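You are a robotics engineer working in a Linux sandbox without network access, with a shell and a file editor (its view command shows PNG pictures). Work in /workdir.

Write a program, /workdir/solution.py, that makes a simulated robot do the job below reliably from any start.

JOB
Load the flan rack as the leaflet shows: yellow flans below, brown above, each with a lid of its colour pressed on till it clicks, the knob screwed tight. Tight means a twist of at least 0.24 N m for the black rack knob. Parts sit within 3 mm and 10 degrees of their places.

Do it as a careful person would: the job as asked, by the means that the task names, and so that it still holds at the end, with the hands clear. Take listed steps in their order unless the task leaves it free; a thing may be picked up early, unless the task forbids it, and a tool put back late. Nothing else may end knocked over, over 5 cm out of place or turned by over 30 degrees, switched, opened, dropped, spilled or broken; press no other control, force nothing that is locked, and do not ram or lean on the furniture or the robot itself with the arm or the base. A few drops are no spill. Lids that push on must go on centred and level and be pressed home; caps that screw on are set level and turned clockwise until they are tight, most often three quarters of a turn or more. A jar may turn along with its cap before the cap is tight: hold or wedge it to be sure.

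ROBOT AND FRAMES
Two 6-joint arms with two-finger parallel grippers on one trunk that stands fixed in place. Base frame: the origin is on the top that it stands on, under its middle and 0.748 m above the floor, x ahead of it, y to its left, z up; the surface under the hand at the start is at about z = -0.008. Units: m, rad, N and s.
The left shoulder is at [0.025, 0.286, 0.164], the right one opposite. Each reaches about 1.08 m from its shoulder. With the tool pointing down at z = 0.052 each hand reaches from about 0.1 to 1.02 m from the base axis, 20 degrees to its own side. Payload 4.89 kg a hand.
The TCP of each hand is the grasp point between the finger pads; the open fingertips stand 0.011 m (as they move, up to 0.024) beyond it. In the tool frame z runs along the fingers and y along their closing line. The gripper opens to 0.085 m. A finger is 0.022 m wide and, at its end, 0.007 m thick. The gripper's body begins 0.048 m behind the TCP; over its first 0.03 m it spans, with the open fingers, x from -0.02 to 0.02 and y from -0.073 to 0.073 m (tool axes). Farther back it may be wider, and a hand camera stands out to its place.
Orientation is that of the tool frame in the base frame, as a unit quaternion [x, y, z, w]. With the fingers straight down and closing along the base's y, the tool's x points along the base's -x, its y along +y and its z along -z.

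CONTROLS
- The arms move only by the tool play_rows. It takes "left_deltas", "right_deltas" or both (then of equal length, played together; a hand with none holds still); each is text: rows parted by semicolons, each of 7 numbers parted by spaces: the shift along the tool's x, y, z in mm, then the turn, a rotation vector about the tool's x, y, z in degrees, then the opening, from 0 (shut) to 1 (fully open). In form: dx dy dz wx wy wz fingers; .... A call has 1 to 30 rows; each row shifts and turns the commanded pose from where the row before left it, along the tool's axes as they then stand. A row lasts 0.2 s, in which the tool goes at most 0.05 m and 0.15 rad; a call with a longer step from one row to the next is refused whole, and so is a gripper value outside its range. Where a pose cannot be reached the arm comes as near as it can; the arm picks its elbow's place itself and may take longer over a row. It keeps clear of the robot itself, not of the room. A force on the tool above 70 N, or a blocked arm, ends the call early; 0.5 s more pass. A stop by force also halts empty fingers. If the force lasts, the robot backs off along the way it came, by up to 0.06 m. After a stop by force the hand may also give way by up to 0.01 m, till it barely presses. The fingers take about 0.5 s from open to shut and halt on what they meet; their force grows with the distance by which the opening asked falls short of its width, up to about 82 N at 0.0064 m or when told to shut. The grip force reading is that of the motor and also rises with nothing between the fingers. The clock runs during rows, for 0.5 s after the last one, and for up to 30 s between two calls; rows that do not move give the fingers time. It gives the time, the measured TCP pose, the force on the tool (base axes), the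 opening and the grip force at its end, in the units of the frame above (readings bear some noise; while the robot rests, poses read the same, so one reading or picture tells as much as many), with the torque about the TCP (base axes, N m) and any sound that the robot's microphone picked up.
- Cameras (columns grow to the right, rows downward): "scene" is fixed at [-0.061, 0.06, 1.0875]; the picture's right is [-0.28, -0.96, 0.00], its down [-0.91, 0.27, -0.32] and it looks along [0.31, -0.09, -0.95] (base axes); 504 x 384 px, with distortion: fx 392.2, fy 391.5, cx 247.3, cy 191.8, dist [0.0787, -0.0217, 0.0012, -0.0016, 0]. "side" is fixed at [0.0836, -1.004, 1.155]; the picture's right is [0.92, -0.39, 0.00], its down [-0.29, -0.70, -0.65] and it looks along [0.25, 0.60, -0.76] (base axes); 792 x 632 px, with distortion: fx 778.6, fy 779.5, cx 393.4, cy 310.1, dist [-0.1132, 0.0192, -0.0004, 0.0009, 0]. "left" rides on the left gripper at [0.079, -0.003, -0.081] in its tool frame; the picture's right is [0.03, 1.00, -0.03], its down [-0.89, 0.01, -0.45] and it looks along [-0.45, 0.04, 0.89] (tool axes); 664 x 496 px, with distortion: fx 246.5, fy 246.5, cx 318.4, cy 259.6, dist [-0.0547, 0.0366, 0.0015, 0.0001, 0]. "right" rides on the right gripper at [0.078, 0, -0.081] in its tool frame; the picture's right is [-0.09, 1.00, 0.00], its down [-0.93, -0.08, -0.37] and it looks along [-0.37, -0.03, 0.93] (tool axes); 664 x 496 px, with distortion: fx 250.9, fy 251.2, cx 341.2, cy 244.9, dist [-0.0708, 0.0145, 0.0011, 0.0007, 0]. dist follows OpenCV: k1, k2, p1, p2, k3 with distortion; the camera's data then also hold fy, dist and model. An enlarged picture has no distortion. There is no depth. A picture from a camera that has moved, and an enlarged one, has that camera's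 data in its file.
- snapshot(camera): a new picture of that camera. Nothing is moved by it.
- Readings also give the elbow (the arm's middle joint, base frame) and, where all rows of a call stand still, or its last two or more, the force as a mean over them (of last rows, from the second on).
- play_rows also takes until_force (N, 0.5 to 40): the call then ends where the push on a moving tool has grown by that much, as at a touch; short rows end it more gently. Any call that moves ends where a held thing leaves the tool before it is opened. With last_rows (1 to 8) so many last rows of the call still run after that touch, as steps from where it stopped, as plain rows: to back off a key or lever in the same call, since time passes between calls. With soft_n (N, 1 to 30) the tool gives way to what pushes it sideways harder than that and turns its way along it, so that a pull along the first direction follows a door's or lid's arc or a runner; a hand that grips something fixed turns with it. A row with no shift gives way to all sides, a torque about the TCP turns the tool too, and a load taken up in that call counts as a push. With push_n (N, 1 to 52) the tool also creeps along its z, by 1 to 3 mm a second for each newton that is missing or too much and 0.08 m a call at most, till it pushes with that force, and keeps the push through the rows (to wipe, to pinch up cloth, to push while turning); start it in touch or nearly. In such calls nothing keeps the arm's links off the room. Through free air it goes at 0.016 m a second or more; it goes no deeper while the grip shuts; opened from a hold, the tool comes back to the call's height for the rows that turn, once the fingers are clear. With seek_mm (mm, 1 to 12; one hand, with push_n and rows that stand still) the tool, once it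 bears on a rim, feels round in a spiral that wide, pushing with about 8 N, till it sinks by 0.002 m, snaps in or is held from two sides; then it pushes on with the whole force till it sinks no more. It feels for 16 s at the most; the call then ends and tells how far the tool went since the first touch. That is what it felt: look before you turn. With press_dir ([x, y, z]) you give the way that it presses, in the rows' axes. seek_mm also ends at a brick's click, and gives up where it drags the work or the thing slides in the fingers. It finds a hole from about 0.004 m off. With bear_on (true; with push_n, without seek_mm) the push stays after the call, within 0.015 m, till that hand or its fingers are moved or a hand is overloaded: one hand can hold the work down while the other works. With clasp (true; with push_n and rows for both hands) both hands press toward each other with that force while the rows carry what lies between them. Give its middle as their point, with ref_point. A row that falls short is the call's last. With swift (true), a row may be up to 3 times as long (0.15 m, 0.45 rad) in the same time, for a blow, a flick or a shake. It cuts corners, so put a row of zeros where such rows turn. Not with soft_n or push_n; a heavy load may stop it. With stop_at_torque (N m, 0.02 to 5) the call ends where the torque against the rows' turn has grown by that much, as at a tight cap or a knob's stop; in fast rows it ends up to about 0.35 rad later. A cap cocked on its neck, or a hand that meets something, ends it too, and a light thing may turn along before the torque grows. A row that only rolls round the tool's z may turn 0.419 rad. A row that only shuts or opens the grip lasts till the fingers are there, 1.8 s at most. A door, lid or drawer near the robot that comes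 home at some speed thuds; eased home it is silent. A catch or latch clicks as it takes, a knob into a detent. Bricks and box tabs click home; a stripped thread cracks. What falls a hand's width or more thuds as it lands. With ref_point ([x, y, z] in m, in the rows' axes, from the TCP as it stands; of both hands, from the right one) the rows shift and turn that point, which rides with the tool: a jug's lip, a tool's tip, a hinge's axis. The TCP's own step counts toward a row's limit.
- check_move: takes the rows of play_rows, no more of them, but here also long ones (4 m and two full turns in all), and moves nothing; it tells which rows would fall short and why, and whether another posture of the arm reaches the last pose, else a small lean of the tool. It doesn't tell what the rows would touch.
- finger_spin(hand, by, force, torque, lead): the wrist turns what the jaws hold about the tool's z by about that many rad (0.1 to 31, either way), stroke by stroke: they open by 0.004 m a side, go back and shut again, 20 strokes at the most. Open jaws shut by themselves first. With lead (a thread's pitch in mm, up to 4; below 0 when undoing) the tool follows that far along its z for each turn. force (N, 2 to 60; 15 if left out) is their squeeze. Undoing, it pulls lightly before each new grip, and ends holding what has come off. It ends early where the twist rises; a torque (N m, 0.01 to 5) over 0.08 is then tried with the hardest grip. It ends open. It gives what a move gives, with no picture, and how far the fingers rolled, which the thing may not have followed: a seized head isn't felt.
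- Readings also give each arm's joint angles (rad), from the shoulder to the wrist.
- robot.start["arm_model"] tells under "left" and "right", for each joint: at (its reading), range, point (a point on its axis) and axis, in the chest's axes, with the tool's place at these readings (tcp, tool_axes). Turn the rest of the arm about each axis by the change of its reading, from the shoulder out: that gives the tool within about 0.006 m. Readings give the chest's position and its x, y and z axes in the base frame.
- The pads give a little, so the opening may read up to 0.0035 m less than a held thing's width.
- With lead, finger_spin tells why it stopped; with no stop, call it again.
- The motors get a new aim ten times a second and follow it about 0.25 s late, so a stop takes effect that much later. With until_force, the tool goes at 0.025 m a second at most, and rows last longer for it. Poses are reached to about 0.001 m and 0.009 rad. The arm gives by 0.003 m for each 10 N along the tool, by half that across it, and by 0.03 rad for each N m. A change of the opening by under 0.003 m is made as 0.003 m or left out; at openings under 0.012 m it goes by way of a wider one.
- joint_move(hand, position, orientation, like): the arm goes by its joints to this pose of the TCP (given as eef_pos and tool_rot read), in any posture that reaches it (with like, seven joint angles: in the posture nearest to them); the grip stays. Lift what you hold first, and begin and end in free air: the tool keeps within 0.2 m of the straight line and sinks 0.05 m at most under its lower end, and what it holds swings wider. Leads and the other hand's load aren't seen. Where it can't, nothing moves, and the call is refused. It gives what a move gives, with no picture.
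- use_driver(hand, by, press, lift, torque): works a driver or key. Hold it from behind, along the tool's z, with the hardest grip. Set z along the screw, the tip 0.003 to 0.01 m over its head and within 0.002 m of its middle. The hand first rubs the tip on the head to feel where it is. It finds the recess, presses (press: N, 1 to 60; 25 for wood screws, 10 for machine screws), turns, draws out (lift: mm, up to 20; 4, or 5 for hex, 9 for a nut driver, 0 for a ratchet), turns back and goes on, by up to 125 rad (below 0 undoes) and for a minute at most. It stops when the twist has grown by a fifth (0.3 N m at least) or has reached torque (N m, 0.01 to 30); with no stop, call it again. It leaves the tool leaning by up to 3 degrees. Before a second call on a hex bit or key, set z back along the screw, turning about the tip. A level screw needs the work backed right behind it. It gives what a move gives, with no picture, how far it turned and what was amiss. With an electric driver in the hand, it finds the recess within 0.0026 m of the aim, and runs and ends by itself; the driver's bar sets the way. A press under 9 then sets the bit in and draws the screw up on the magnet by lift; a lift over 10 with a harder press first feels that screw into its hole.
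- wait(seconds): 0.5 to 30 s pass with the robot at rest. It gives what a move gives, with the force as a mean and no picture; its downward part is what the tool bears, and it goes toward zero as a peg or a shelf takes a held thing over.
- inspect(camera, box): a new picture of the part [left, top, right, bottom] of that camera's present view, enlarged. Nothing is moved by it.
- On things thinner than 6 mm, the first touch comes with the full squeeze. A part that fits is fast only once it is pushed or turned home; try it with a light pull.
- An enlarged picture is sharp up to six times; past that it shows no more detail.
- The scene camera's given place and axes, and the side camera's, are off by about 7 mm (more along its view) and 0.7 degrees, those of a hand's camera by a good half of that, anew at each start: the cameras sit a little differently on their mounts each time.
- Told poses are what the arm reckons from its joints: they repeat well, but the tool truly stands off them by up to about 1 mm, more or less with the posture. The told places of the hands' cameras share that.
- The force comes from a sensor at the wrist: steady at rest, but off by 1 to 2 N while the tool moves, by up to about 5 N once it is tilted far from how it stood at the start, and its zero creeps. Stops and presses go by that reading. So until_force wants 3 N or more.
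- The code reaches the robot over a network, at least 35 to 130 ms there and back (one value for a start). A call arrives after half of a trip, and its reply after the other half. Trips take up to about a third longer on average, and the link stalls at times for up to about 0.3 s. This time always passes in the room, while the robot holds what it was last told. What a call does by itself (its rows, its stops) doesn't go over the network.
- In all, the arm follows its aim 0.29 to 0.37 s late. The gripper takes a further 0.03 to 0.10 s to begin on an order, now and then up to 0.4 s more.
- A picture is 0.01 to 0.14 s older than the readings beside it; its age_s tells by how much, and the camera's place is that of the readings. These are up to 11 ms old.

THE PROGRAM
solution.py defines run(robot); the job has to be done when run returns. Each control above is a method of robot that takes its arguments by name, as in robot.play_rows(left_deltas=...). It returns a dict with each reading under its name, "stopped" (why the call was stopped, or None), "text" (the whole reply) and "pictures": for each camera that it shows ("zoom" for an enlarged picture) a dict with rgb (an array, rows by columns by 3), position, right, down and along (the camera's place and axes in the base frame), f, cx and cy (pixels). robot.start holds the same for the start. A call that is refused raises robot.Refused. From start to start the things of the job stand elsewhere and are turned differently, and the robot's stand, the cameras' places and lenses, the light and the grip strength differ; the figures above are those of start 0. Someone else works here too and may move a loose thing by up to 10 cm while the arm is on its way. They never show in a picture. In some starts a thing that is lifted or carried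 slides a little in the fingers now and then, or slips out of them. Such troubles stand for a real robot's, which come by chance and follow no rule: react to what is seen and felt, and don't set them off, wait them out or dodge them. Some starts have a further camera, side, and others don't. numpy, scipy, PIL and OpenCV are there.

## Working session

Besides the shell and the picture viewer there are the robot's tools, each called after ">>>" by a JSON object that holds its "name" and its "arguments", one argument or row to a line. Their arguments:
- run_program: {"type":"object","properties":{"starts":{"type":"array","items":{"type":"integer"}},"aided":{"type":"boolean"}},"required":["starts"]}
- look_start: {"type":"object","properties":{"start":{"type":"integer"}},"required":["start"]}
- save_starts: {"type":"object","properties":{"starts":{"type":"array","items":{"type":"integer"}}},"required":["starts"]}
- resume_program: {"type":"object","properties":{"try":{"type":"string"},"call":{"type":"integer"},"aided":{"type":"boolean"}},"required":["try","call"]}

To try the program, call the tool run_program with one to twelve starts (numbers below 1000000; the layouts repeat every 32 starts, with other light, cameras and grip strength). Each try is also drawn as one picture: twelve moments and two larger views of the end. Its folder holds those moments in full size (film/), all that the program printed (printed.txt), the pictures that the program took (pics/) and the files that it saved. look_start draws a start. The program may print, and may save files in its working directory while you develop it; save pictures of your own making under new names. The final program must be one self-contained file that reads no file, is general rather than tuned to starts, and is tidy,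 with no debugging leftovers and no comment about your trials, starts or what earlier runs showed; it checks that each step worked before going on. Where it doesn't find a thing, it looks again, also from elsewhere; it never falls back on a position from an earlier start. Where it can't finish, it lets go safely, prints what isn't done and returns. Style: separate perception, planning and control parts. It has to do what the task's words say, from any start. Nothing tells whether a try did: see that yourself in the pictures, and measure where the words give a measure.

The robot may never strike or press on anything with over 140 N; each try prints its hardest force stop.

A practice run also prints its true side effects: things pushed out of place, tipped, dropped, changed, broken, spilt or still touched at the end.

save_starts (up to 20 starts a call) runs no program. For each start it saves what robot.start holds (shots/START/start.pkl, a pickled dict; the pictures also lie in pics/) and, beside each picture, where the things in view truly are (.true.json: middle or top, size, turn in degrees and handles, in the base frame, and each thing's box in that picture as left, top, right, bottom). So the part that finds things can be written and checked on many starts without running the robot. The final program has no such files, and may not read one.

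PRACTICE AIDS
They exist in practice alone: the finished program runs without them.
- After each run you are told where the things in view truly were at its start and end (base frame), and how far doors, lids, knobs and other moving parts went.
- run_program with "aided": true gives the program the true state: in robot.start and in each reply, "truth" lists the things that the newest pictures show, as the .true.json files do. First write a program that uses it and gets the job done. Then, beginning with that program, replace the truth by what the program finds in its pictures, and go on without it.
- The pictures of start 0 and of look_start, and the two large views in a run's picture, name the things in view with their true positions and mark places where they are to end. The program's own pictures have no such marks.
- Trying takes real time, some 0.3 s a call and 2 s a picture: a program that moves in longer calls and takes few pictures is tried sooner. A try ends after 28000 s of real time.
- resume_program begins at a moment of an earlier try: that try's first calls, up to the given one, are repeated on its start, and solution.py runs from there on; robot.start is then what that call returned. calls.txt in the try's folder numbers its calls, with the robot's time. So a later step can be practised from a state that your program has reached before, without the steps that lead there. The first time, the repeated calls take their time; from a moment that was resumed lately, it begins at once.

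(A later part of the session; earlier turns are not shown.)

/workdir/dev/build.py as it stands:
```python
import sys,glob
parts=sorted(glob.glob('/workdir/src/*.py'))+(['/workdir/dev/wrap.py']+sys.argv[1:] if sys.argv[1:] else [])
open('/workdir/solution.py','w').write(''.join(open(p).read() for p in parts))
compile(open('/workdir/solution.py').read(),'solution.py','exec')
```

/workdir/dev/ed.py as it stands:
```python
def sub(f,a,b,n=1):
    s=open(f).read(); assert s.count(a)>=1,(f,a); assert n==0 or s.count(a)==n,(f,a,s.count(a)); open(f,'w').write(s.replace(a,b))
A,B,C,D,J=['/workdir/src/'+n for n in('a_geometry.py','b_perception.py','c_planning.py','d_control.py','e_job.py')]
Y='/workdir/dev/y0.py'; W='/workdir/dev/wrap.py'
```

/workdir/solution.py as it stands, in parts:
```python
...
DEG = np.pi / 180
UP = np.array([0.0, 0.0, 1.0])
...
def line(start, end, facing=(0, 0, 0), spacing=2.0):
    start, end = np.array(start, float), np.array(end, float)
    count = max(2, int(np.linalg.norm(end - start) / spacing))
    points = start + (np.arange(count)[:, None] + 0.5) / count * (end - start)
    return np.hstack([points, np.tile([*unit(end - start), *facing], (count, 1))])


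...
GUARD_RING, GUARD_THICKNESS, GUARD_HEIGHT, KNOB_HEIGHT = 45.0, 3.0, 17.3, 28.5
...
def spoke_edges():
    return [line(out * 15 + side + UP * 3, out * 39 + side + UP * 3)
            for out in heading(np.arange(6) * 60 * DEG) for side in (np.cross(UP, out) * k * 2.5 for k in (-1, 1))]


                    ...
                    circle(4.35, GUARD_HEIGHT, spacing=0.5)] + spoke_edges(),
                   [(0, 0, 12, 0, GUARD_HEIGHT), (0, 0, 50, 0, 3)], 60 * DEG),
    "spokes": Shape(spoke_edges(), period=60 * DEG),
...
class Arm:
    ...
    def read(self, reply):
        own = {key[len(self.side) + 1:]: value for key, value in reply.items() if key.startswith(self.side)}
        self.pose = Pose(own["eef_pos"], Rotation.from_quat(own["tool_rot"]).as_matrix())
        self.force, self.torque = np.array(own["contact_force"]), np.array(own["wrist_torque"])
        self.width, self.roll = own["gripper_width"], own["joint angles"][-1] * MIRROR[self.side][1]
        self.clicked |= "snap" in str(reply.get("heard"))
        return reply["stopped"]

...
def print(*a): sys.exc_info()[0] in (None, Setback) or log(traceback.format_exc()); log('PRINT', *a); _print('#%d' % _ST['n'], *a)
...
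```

>>> {"name": "run_program", "arguments": {
  "starts": [2054,2026,2055,2056,2057,2059]
}}

```text
start 2054: the program ran to its end; ended at 1366 s after 583 calls; force stops 0; side effects: none; picture: runs/050_start2054/film.png
truly, at the start (base frame, m): rack foot middle [0.26, 0.011, 0.071], turned -104.0 degrees; three-cup tier middle [0.565, 0.237, 0.023], turned 121.0 degrees; three-cup tier middle [0.383, -0.336, 0.023], turned 23.0 degrees; egg flan middle [0.297, 0.345, 0.023], turned -81.0 degrees; egg flan middle [0.305, 0.266, 0.023], turned -24.0 degrees; egg flan middle [0.356, 0.165, 0.023], turned 28.0 degrees; coffee flan middle [0.396, 0.226, 0.023], turned 18.0 degrees; coffee flan middle [0.411, 0.298, 0.023], turned -134.0 degrees; coffee flan middle [0.23, 0.156, 0.026], turned -165.0 degrees; spoked lid guard middle [0.43, 0.067, 0.005], turned -113.0 degrees; yellow flan lid middle [0.131, -0.295, 0.008], turned 171.0 degrees; yellow flan lid middle [0.238, -0.23, 0.008], turned 157.0 degrees; yellow flan lid middle [0.157, -0.226, 0.008], turned 35.0 degrees; brown flan lid middle [0.211, -0.313, 0.008], turned -169.0 degrees; brown flan lid middle [0.267, -0.145, 0.008], turned 36.0 degrees; brown flan lid middle [0.179, -0.099, 0.008], turned 165.0 degrees
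truly, at the end (base frame, m): rack foot middle [0.262, 0.012, 0.071], turned -105.0 degrees; three-cup tier middle [0.254, 0.004, 0.089], turned 134.0 degrees; three-cup tier middle [0.26, 0.023, 0.035], turned 14.0 degrees; egg flan middle [0.251, 0.056, 0.032], turned 129.0 degrees; egg flan middle [0.305, 0.001, 0.032], turned -16.0 degrees; egg flan middle [0.231, -0.019, 0.032], turned -95.0 degrees; coffee flan middle [0.305, 0.0, 0.087], turned 15.0 degrees; coffee flan middle [0.251, 0.056, 0.087], turned 156.0 degrees; coffee flan middle [0.23, -0.019, 0.087], turned -166.0 degrees; spoked lid guard middle [0.262, 0.012, 0.125], turned -108.0 degrees; yellow flan lid middle [0.231, -0.019, 0.051], turned 39.0 degrees; yellow flan lid middle [0.305, 0.001, 0.051], turned 155.0 degrees; yellow flan lid middle [0.251, 0.056, 0.051], turned 93.0 degrees; brown flan lid middle [0.305, 0.0, 0.106], turned -171.0 degrees; brown flan lid middle [0.23, -0.019, 0.106], turned 44.0 degrees; brown flan lid middle [0.251, 0.056, 0.106], turned 164.0 degrees
#116 Setback: the jaws did not close on the yellow flan alone
#443 drill: guard by -27
#502 screwed down: twist 0.48 guard 26.4 foot 106
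#581 screwed down: twist 0.74 guard 2.6 foot 105
#583 The rack is loaded and the knob is tight.

start 2026: the program ran to its end; ended at 1358 s after 636 calls; force stops 0; side effects: none; picture: runs/050_start2026/film.png
truly, at the start (base frame, m): rack foot middle [0.285, 0.033, 0.071], turned -94.0 degrees; three-cup tier middle [0.531, 0.269, 0.025], turned -86.0 degrees; three-cup tier middle [0.485, -0.31, 0.025], turned -139.0 degrees; egg flan middle [0.287, 0.281, 0.025], turned 134.0 degrees; egg flan middle [0.241, 0.186, 0.025], turned -97.0 degrees; egg flan middle [0.304, 0.337, 0.025], turned -91.0 degrees; coffee flan middle [0.364, 0.175, 0.025], turned -95.0 degrees; coffee flan middle [0.377, 0.235, 0.025], turned 1.0 degrees; coffee flan middle [0.375, 0.312, 0.025], turned 133.0 degrees; spoked lid guard middle [0.443, 0.049, 0.007], turned -97.0 degrees; yellow flan lid middle [0.178, -0.295, 0.01], turned -63.0 degrees; yellow flan lid middle [0.207, -0.211, 0.01], turned 144.0 degrees; yellow flan lid middle [0.201, -0.128, 0.01], turned -117.0 degrees; brown flan lid middle [0.276, -0.263, 0.01], turned -89.0 degrees; brown flan lid middle [0.242, -0.346, 0.01], turned -101.0 degrees; brown flan lid middle [0.307, -0.131, 0.014], turned -112.0 degrees
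truly, at the end (base frame, m): rack foot middle [0.29, 0.036, 0.071], turned -92.0 degrees; three-cup tier middle [0.3, 0.036, 0.036], turned -90.0 degrees; three-cup tier middle [0.301, 0.036, 0.089], turned -92.0 degrees; egg flan middle [0.333, 0.036, 0.034], turned -139.0 degrees; egg flan middle [0.268, -0.001, 0.034], turned -97.0 degrees; egg flan middle [0.268, 0.074, 0.034], turned 29.0 degrees; coffee flan middle [0.267, -0.001, 0.086], turned -92.0 degrees; coffee flan middle [0.27, 0.074, 0.086], turned -79.0 degrees; coffee flan middle [0.333, 0.034, 0.086], turned 132.0 degrees; spoked lid guard middle [0.291, 0.037, 0.123], turned -93.0 degrees; yellow flan lid middle [0.333, 0.036, 0.052], turned -73.0 degrees; yellow flan lid middle [0.268, 0.074, 0.052], turned -135.0 degrees; yellow flan lid middle [0.268, -0.001, 0.052], turned 164.0 degrees; brown flan lid middle [0.333, 0.034, 0.105], turned -89.0 degrees; brown flan lid middle [0.267, -0.001, 0.105], turned -101.0 degrees; brown flan lid middle [0.27, 0.074, 0.105], turned -162.0 degrees
#79 Setback: the yellow flan slipped out of the fingers
#189 Setback: the yellow lid does not lie between the fingers
#494 drill: guard by -24
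#553 screwed down: twist 0.50 guard 23.2 foot -4
#634 screwed down: twist 0.54 guard 1.6 foot -2
#636 The rack is loaded and the knob is tight.

start 2055: the program ran to its end; ended at 1356 s after 590 calls; force stops 0; side effects: none; picture: runs/050_start2055/film.png
truly, at the start (base frame, m): rack foot middle [0.303, -0.022, 0.068], turned -71.0 degrees; three-cup tier middle [0.525, 0.348, 0.02], turned -54.0 degrees; three-cup tier middle [0.626, -0.274, 0.02], turned 142.0 degrees; egg flan middle [0.322, 0.348, 0.02], turned 87.0 degrees; egg flan middle [0.221, 0.3, 0.02], turned 55.0 degrees; egg flan middle [0.221, 0.117, 0.02], turned -27.0 degrees; coffee flan middle [0.218, 0.201, 0.02], turned 73.0 degrees; coffee flan middle [0.291, 0.247, 0.02], turned 20.0 degrees; coffee flan middle [0.333, 0.161, 0.02], turned 84.0 degrees; spoked lid guard middle [0.457, 0.037, 0.002], turned -76.0 degrees; yellow flan lid middle [0.428, -0.172, 0.005], turned -133.0 degrees; yellow flan lid middle [0.439, -0.384, 0.005], turned 147.0 degrees; yellow flan lid middle [0.397, -0.251, 0.005], turned 175.0 degrees; brown flan lid middle [0.339, -0.394, 0.005], turned 134.0 degrees; brown flan lid middle [0.236, -0.247, -0.001], turned 20.0 degrees; brown flan lid middle [0.333, -0.204, 0.005], turned -141.0 degrees
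truly, at the end (base frame, m): rack foot middle [0.303, -0.022, 0.068], turned -71.0 degrees; three-cup tier middle [0.295, -0.014, 0.032], turned 49.0 degrees; three-cup tier middle [0.301, -0.032, 0.087], turned 169.0 degrees; egg flan middle [0.27, 0.008, 0.03], turned -113.0 degrees; egg flan middle [0.295, -0.065, 0.03], turned 55.0 degrees; egg flan middle [0.346, -0.007, 0.03], turned -27.0 degrees; coffee flan middle [0.269, 0.008, 0.084], turned 64.0 degrees; coffee flan middle [0.295, -0.065, 0.084], turned -49.0 degrees; coffee flan middle [0.346, -0.006, 0.084], turned 83.0 degrees; spoked lid guard middle [0.303, -0.021, 0.123], turned -72.0 degrees; yellow flan lid middle [0.27, 0.008, 0.049], turned -18.0 degrees; yellow flan lid middle [0.295, -0.065, 0.049], turned 127.0 degrees; yellow flan lid middle [0.346, -0.007, 0.049], turned 175.0 degrees; brown flan lid middle [0.295, -0.065, 0.103], turned 113.0 degrees; brown flan lid middle [0.346, -0.006, 0.103], turned 19.0 degrees; brown flan lid middle [0.269, 0.008, 0.103], turned -162.0 degrees
#189 Setback: the jaws did not close on the yellow lid alone
#441 drill: guard by -16
#512 screwed down: twist 0.56 guard 13.8 foot 20
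#588 screwed down: twist 0.50 guard 1.7 foot 20
#590 The rack is loaded and the knob is tight.

start 2056: the program ran to its end; ended at 1385 s after 582 calls; force stops 0; side effects: none; picture: runs/050_start2056/film.png
truly, at the start (base frame, m): rack foot middle [0.289, -0.058, 0.072], turned -92.0 degrees; three-cup tier middle [0.477, 0.343, 0.026], turned -166.0 degrees; three-cup tier middle [0.582, -0.321, 0.026], turned 141.0 degrees; egg flan middle [0.203, 0.195, 0.025], turned 167.0 degrees; egg flan middle [0.322, 0.119, 0.025], turned 170.0 degrees; egg flan middle [0.198, 0.276, 0.025], turned 0.0 degrees; coffee flan middle [0.273, 0.311, 0.025], turned 16.0 degrees; coffee flan middle [0.308, 0.227, 0.025], turned 136.0 degrees; coffee flan middle [0.211, 0.107, 0.025], turned -145.0 degrees; spoked lid guard middle [0.432, 0.054, 0.008], turned -87.0 degrees; yellow flan lid middle [0.267, -0.406, 0.005], turned -49.0 degrees; yellow flan lid middle [0.407, -0.27, 0.011], turned 85.0 degrees; yellow flan lid middle [0.329, -0.281, 0.011], turned 144.0 degrees; brown flan lid middle [0.444, -0.349, 0.011], turned -169.0 degrees; brown flan lid middle [0.27, -0.249, 0.011], turned -68.0 degrees; brown flan lid middle [0.369, -0.192, 0.011], turned 70.0 degrees
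truly, at the end (base frame, m): rack foot middle [0.288, -0.059, 0.072], turned -92.0 degrees; three-cup tier middle [0.283, -0.068, 0.037], turned 148.0 degrees; three-cup tier middle [0.283, -0.068, 0.089], turned 148.0 degrees; egg flan middle [0.266, -0.095, 0.035], turned 68.0 degrees; egg flan middle [0.268, -0.02, 0.035], turned -89.0 degrees; egg flan middle [0.332, -0.06, 0.035], turned 0.0 degrees; coffee flan middle [0.332, -0.061, 0.087], turned 14.0 degrees; coffee flan middle [0.266, -0.096, 0.087], turned 175.0 degrees; coffee flan middle [0.269, -0.021, 0.087], turned -176.0 degrees; spoked lid guard middle [0.288, -0.059, 0.124], turned -93.0 degrees; yellow flan lid middle [0.332, -0.06, 0.053], turned -49.0 degrees; yellow flan lid middle [0.268, -0.02, 0.053], turned 165.0 degrees; yellow flan lid middle [0.266, -0.095, 0.054], turned -66.0 degrees; brown flan lid middle [0.269, -0.021, 0.105], turned -159.0 degrees; brown flan lid middle [0.266, -0.096, 0.105], turned -39.0 degrees; brown flan lid middle [0.332, -0.061, 0.105], turned 70.0 degrees
#60 Setback: the tier is not where it was
#430 drill: guard by -26
#500 screwed down: twist 0.55 guard 24.7 foot 117
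#580 screwed down: twist 0.51 guard 1.0 foot 118
#582 The rack is loaded and the knob is tight.

start 2057: the program ran to its end; ended at 1287 s after 574 calls; force stops 0; side effects: none; picture: runs/050_start2057/film.png
truly, at the start (base frame, m): rack foot middle [0.303, 0.05, 0.075], turned -88.0 degrees; three-cup tier middle [0.639, 0.32, 0.027], turned -80.0 degrees; three-cup tier middle [0.552, -0.337, 0.027], turned -79.0 degrees; egg flan middle [0.449, 0.369, 0.026], turned 37.0 degrees; egg flan middle [0.344, 0.439, 0.026], turned -111.0 degrees; egg flan middle [0.398, 0.218, 0.026], turned -84.0 degrees; coffee flan middle [0.322, 0.323, 0.026], turned 72.0 degrees; coffee flan middle [0.421, 0.3, 0.026], turned -113.0 degrees; coffee flan middle [0.322, 0.248, 0.026], turned -166.0 degrees; spoked lid guard middle [0.485, 0.099, 0.008], turned -87.0 degrees; yellow flan lid middle [0.166, -0.289, 0.005], turned 94.0 degrees; yellow flan lid middle [0.337, -0.159, 0.011], turned -132.0 degrees; yellow flan lid middle [0.365, -0.253, 0.011], turned 57.0 degrees; brown flan lid middle [0.224, -0.126, 0.011], turned 173.0 degrees; brown flan lid middle [0.242, -0.212, 0.011], turned -13.0 degrees; brown flan lid middle [0.301, -0.09, 0.011], turned -165.0 degrees
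truly, at the end (base frame, m): rack foot middle [0.302, 0.049, 0.075], turned -88.0 degrees; three-cup tier middle [0.314, 0.05, 0.093], turned -88.0 degrees; three-cup tier middle [0.313, 0.05, 0.039], turned -88.0 degrees; egg flan middle [0.278, 0.088, 0.036], turned -122.0 degrees; egg flan middle [0.281, 0.011, 0.036], turned 109.0 degrees; egg flan middle [0.347, 0.052, 0.036], turned -104.0 degrees; coffee flan middle [0.279, 0.087, 0.091], turned 92.0 degrees; coffee flan middle [0.347, 0.051, 0.091], turned -110.0 degrees; coffee flan middle [0.282, 0.01, 0.091], turned -165.0 degrees; spoked lid guard middle [0.302, 0.049, 0.129], turned -90.0 degrees; yellow flan lid middle [0.347, 0.052, 0.055], turned 94.0 degrees; yellow flan lid middle [0.281, 0.011, 0.055], turned 28.0 degrees; yellow flan lid middle [0.278, 0.088, 0.055], turned 128.0 degrees; brown flan lid middle [0.347, 0.051, 0.11], turned 174.0 degrees; brown flan lid middle [0.282, 0.01, 0.11], turned 28.0 degrees; brown flan lid middle [0.279, 0.087, 0.11], turned -113.0 degrees
#239 Setback: the brown flan slipped out of the fingers
#431 drill: guard by -15
#493 screwed down: twist 0.55 guard 14.9 foot 2
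#572 screwed down: twist 0.54 guard 2.9 foot 2
#574 The rack is loaded and the knob is tight.

start 2059: the program ran to its end; ended at 1367 s after 561 calls; force stops 0; side effects: none; picture: runs/050_start2059/film.png
truly, at the start (base frame, m): rack foot middle [0.279, 0.031, 0.064], turned -89.0 degrees; three-cup tier middle [0.604, 0.234, 0.017], turned -17.0 degrees; three-cup tier middle [0.394, -0.354, 0.017], turned 29.0 degrees; egg flan middle [0.275, 0.166, 0.017], turned -96.0 degrees; egg flan middle [0.399, 0.235, 0.017], turned 143.0 degrees; egg flan middle [0.343, 0.389, 0.017], turned 64.0 degrees; coffee flan middle [0.373, 0.169, 0.017], turned 16.0 degrees; coffee flan middle [0.291, 0.271, 0.017], turned 146.0 degrees; coffee flan middle [0.44, 0.322, 0.017], turned 41.0 degrees; spoked lid guard middle [0.45, 0.085, -0.001], turned -117.0 degrees; yellow flan lid middle [0.306, -0.111, 0.002], turned 98.0 degrees; yellow flan lid middle [0.294, -0.199, 0.002], turned -62.0 degrees; yellow flan lid middle [0.215, -0.11, 0.002], turned 179.0 degrees; brown flan lid middle [0.252, -0.306, 0.002], turned -58.0 degrees; brown flan lid middle [0.08, -0.262, -0.004], turned 149.0 degrees; brown flan lid middle [0.172, -0.303, 0.002], turned 121.0 degrees
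truly, at the end (base frame, m): rack foot middle [0.278, 0.031, 0.064], turned -91.0 degrees; three-cup tier middle [0.273, 0.041, 0.082], turned 29.0 degrees; three-cup tier middle [0.273, 0.041, 0.029], turned 30.0 degrees; egg flan middle [0.257, -0.007, 0.026], turned 142.0 degrees; egg flan middle [0.257, 0.069, 0.026], turned -19.0 degrees; egg flan middle [0.322, 0.032, 0.026], turned 82.0 degrees; coffee flan middle [0.322, 0.031, 0.079], turned 75.0 degrees; coffee flan middle [0.257, 0.069, 0.079], turned 144.0 degrees; coffee flan middle [0.256, -0.006, 0.079], turned 18.0 degrees; spoked lid guard middle [0.278, 0.031, 0.117], turned -92.0 degrees; yellow flan lid middle [0.257, -0.007, 0.045], turned 46.0 degrees; yellow flan lid middle [0.322, 0.032, 0.045], turned -63.0 degrees; yellow flan lid middle [0.257, 0.069, 0.045], turned -82.0 degrees; brown flan lid middle [0.256, -0.006, 0.098], turned -60.0 degrees; brown flan lid middle [0.257, 0.069, 0.098], turned 137.0 degrees; brown flan lid middle [0.322, 0.031, 0.098], turned 119.0 degrees
#393 drill: guard by -18
#476 screwed down: twist 0.51 guard 17.1 foot 120
#559 screwed down: twist 0.66 guard 1.6 foot 119
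#561 The rack is loaded and the knob is tight.
```

```bash
cd /workdir/dev && python - <<'E'
from ed import *
sub(A,"line(out * 15 + side + UP * 3, out * 39 + side + UP * 3)","line(out * 15 + side + UP * GUARD_THICKNESS, out * 39 + side + UP * GUARD_THICKNESS)")
sub(A,"(0, 0, 50, 0, 3)], 60 * DEG)","(0, 0, 50, 0, GUARD_THICKNESS)], 60 * DEG)")
E
cd ..; grep -n 'on_rack("guard")' src/*.py; python dev/build.py; md5sum solution.py; wc -l solution.py; awk 'length>120' solution.py; python -m pyflakes solution.py 2>&1 | head; python - <<'E'
import ast,re,collections
s=open('/workdir/solution.py').read(); t=ast.parse(s)
names=[n.name for n in ast.walk(t) if isinstance(n,(ast.FunctionDef,ast.ClassDef))]+re.findall(r'\b[A-Z][A-Z_]{3,}\b',s)
print('used once:',[n for n in set(names) if len(re.findall(r'\b'+n+r'\b',s))<2 and not n.startswith('__')])
print([l.strip() for l in s.splitlines() if re.search(r'open\(|pickle|truth|print\(|\btrial|start \d|earlier run|debug',l)])
E
grep -n "#" solution.py | grep -v "# ====\|# ----" | cut -c1-170; rm -rf dev/src_051; cp -r src dev/src_051; ls runs | sed 's/.*start//' | sort -n | uniq | awk '$1>2040' | tr '\n' ' '
```

```text
src/b_perception.py:421:        return self.on_rack("guard")[0]
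src/e_job.py:57:        return bool(self.scene.on_rack("guard") and abs(self.scene.guard_twist()) > GUARD_PLAY)
7522cf70e7d72d71657a3f677e450c8b  solution.py
2041 solution.py
python3.13: No module named pyflakes
used once: ['BORDER_CONSTANT', 'BORDER_REPLICATE', 'INTER_LINEAR', 'TM_CCOEFF_NORMED']
['trials = [fit(self.rack_at(Pose.upright(self.foot.pose.p, yaw)), views, freedom, blur=1 * MM)', 'self.rack = fit(max(trials, key=lambda things: things[0].score), views, freedom, blur=0.5 * MM)', 'print(f"Setback: {trouble}")', 'print("Not done: " + "; ".join(undone) if undone else "The rack is loaded and the knob is tight.")', 'print(f"While withdrawing: {trouble}")']
20:# Places are given for the right arm; the left arm mirrors them.
30:# Geometry: poses, and the shapes of the hand and of the things
251:# The round parts, which may get overturned: their walls (radius and height of the lower and the upper end),
252:# the further edges on their undersides and tops, and the leans in degrees at which they may come to rest.
350:# Perception: camera views, calibration, and matching the shapes' edges to pictures
741:    # Seen from the leaflet's front edge: the back wall, the door on the right and the dresser on the left.
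743:    # The kinds that are sought together, at what height over the table and on how fine a grid, in mm.
1082:# Planning: reach, clearance, grasps and routes
1256:    width: float        # between the jaws
1257:    squeeze: float      # how far under that width they are told to shut
1258:    heights: tuple      # of the pads' lowest point over the part's underside
1259:    gaps: tuple         # beside it while the jaws are open
1260:    touch: float        # force in N that tells it has met something
1261:    tolerance: float    # how far over its seat it may come to bear at the first try
1272:SHARED_REACH = 0.12  # Each arm takes parts from so far beyond the middle line.
1273:# The hand's tilts against an overturned part: to stand it up, and (with their costs) to lay it on its side or move it.
1276:# Leans in degrees and heights in mm at which it is let go on the way. A lid does not stand on its edge: it tips over.
1412:            spots.sort(key=lambda spot: abs(spot[1]) > SHARED_REACH - 10 * MM)  # The other arm may take it on.
1484:# Control: one arm with its gripper and camera
1573:# The job: the leaflet's steps, each checked before the next
1579:# The right camera's place and the hand's yaw and tilt for looking round; the left arm mirrors them.
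1599:        self.twist = 0.0  # The most that the knob has withstood, in N m.
1769:        with suppress(Setback):  # If it cannot be seen from so close, the jaws will tell whether it is there.
2007:            with suppress(Setback):  # It leaves first if it can, so as not to be in the holding arm's way.
2041 2042 2043 2044 2045 2046 2047 2048 2049 2050 2051 2052 2053 2054 2055 2056 2057 2059 
```

```bash
cd /workdir && md5sum solution.py && cat src/*.py | md5sum && ls runs | tail -2
```

```text
7522cf70e7d72d71657a3f677e450c8b  solution.py
7522cf70e7d72d71657a3f677e450c8b  -
050_start2057
050_start2059
```

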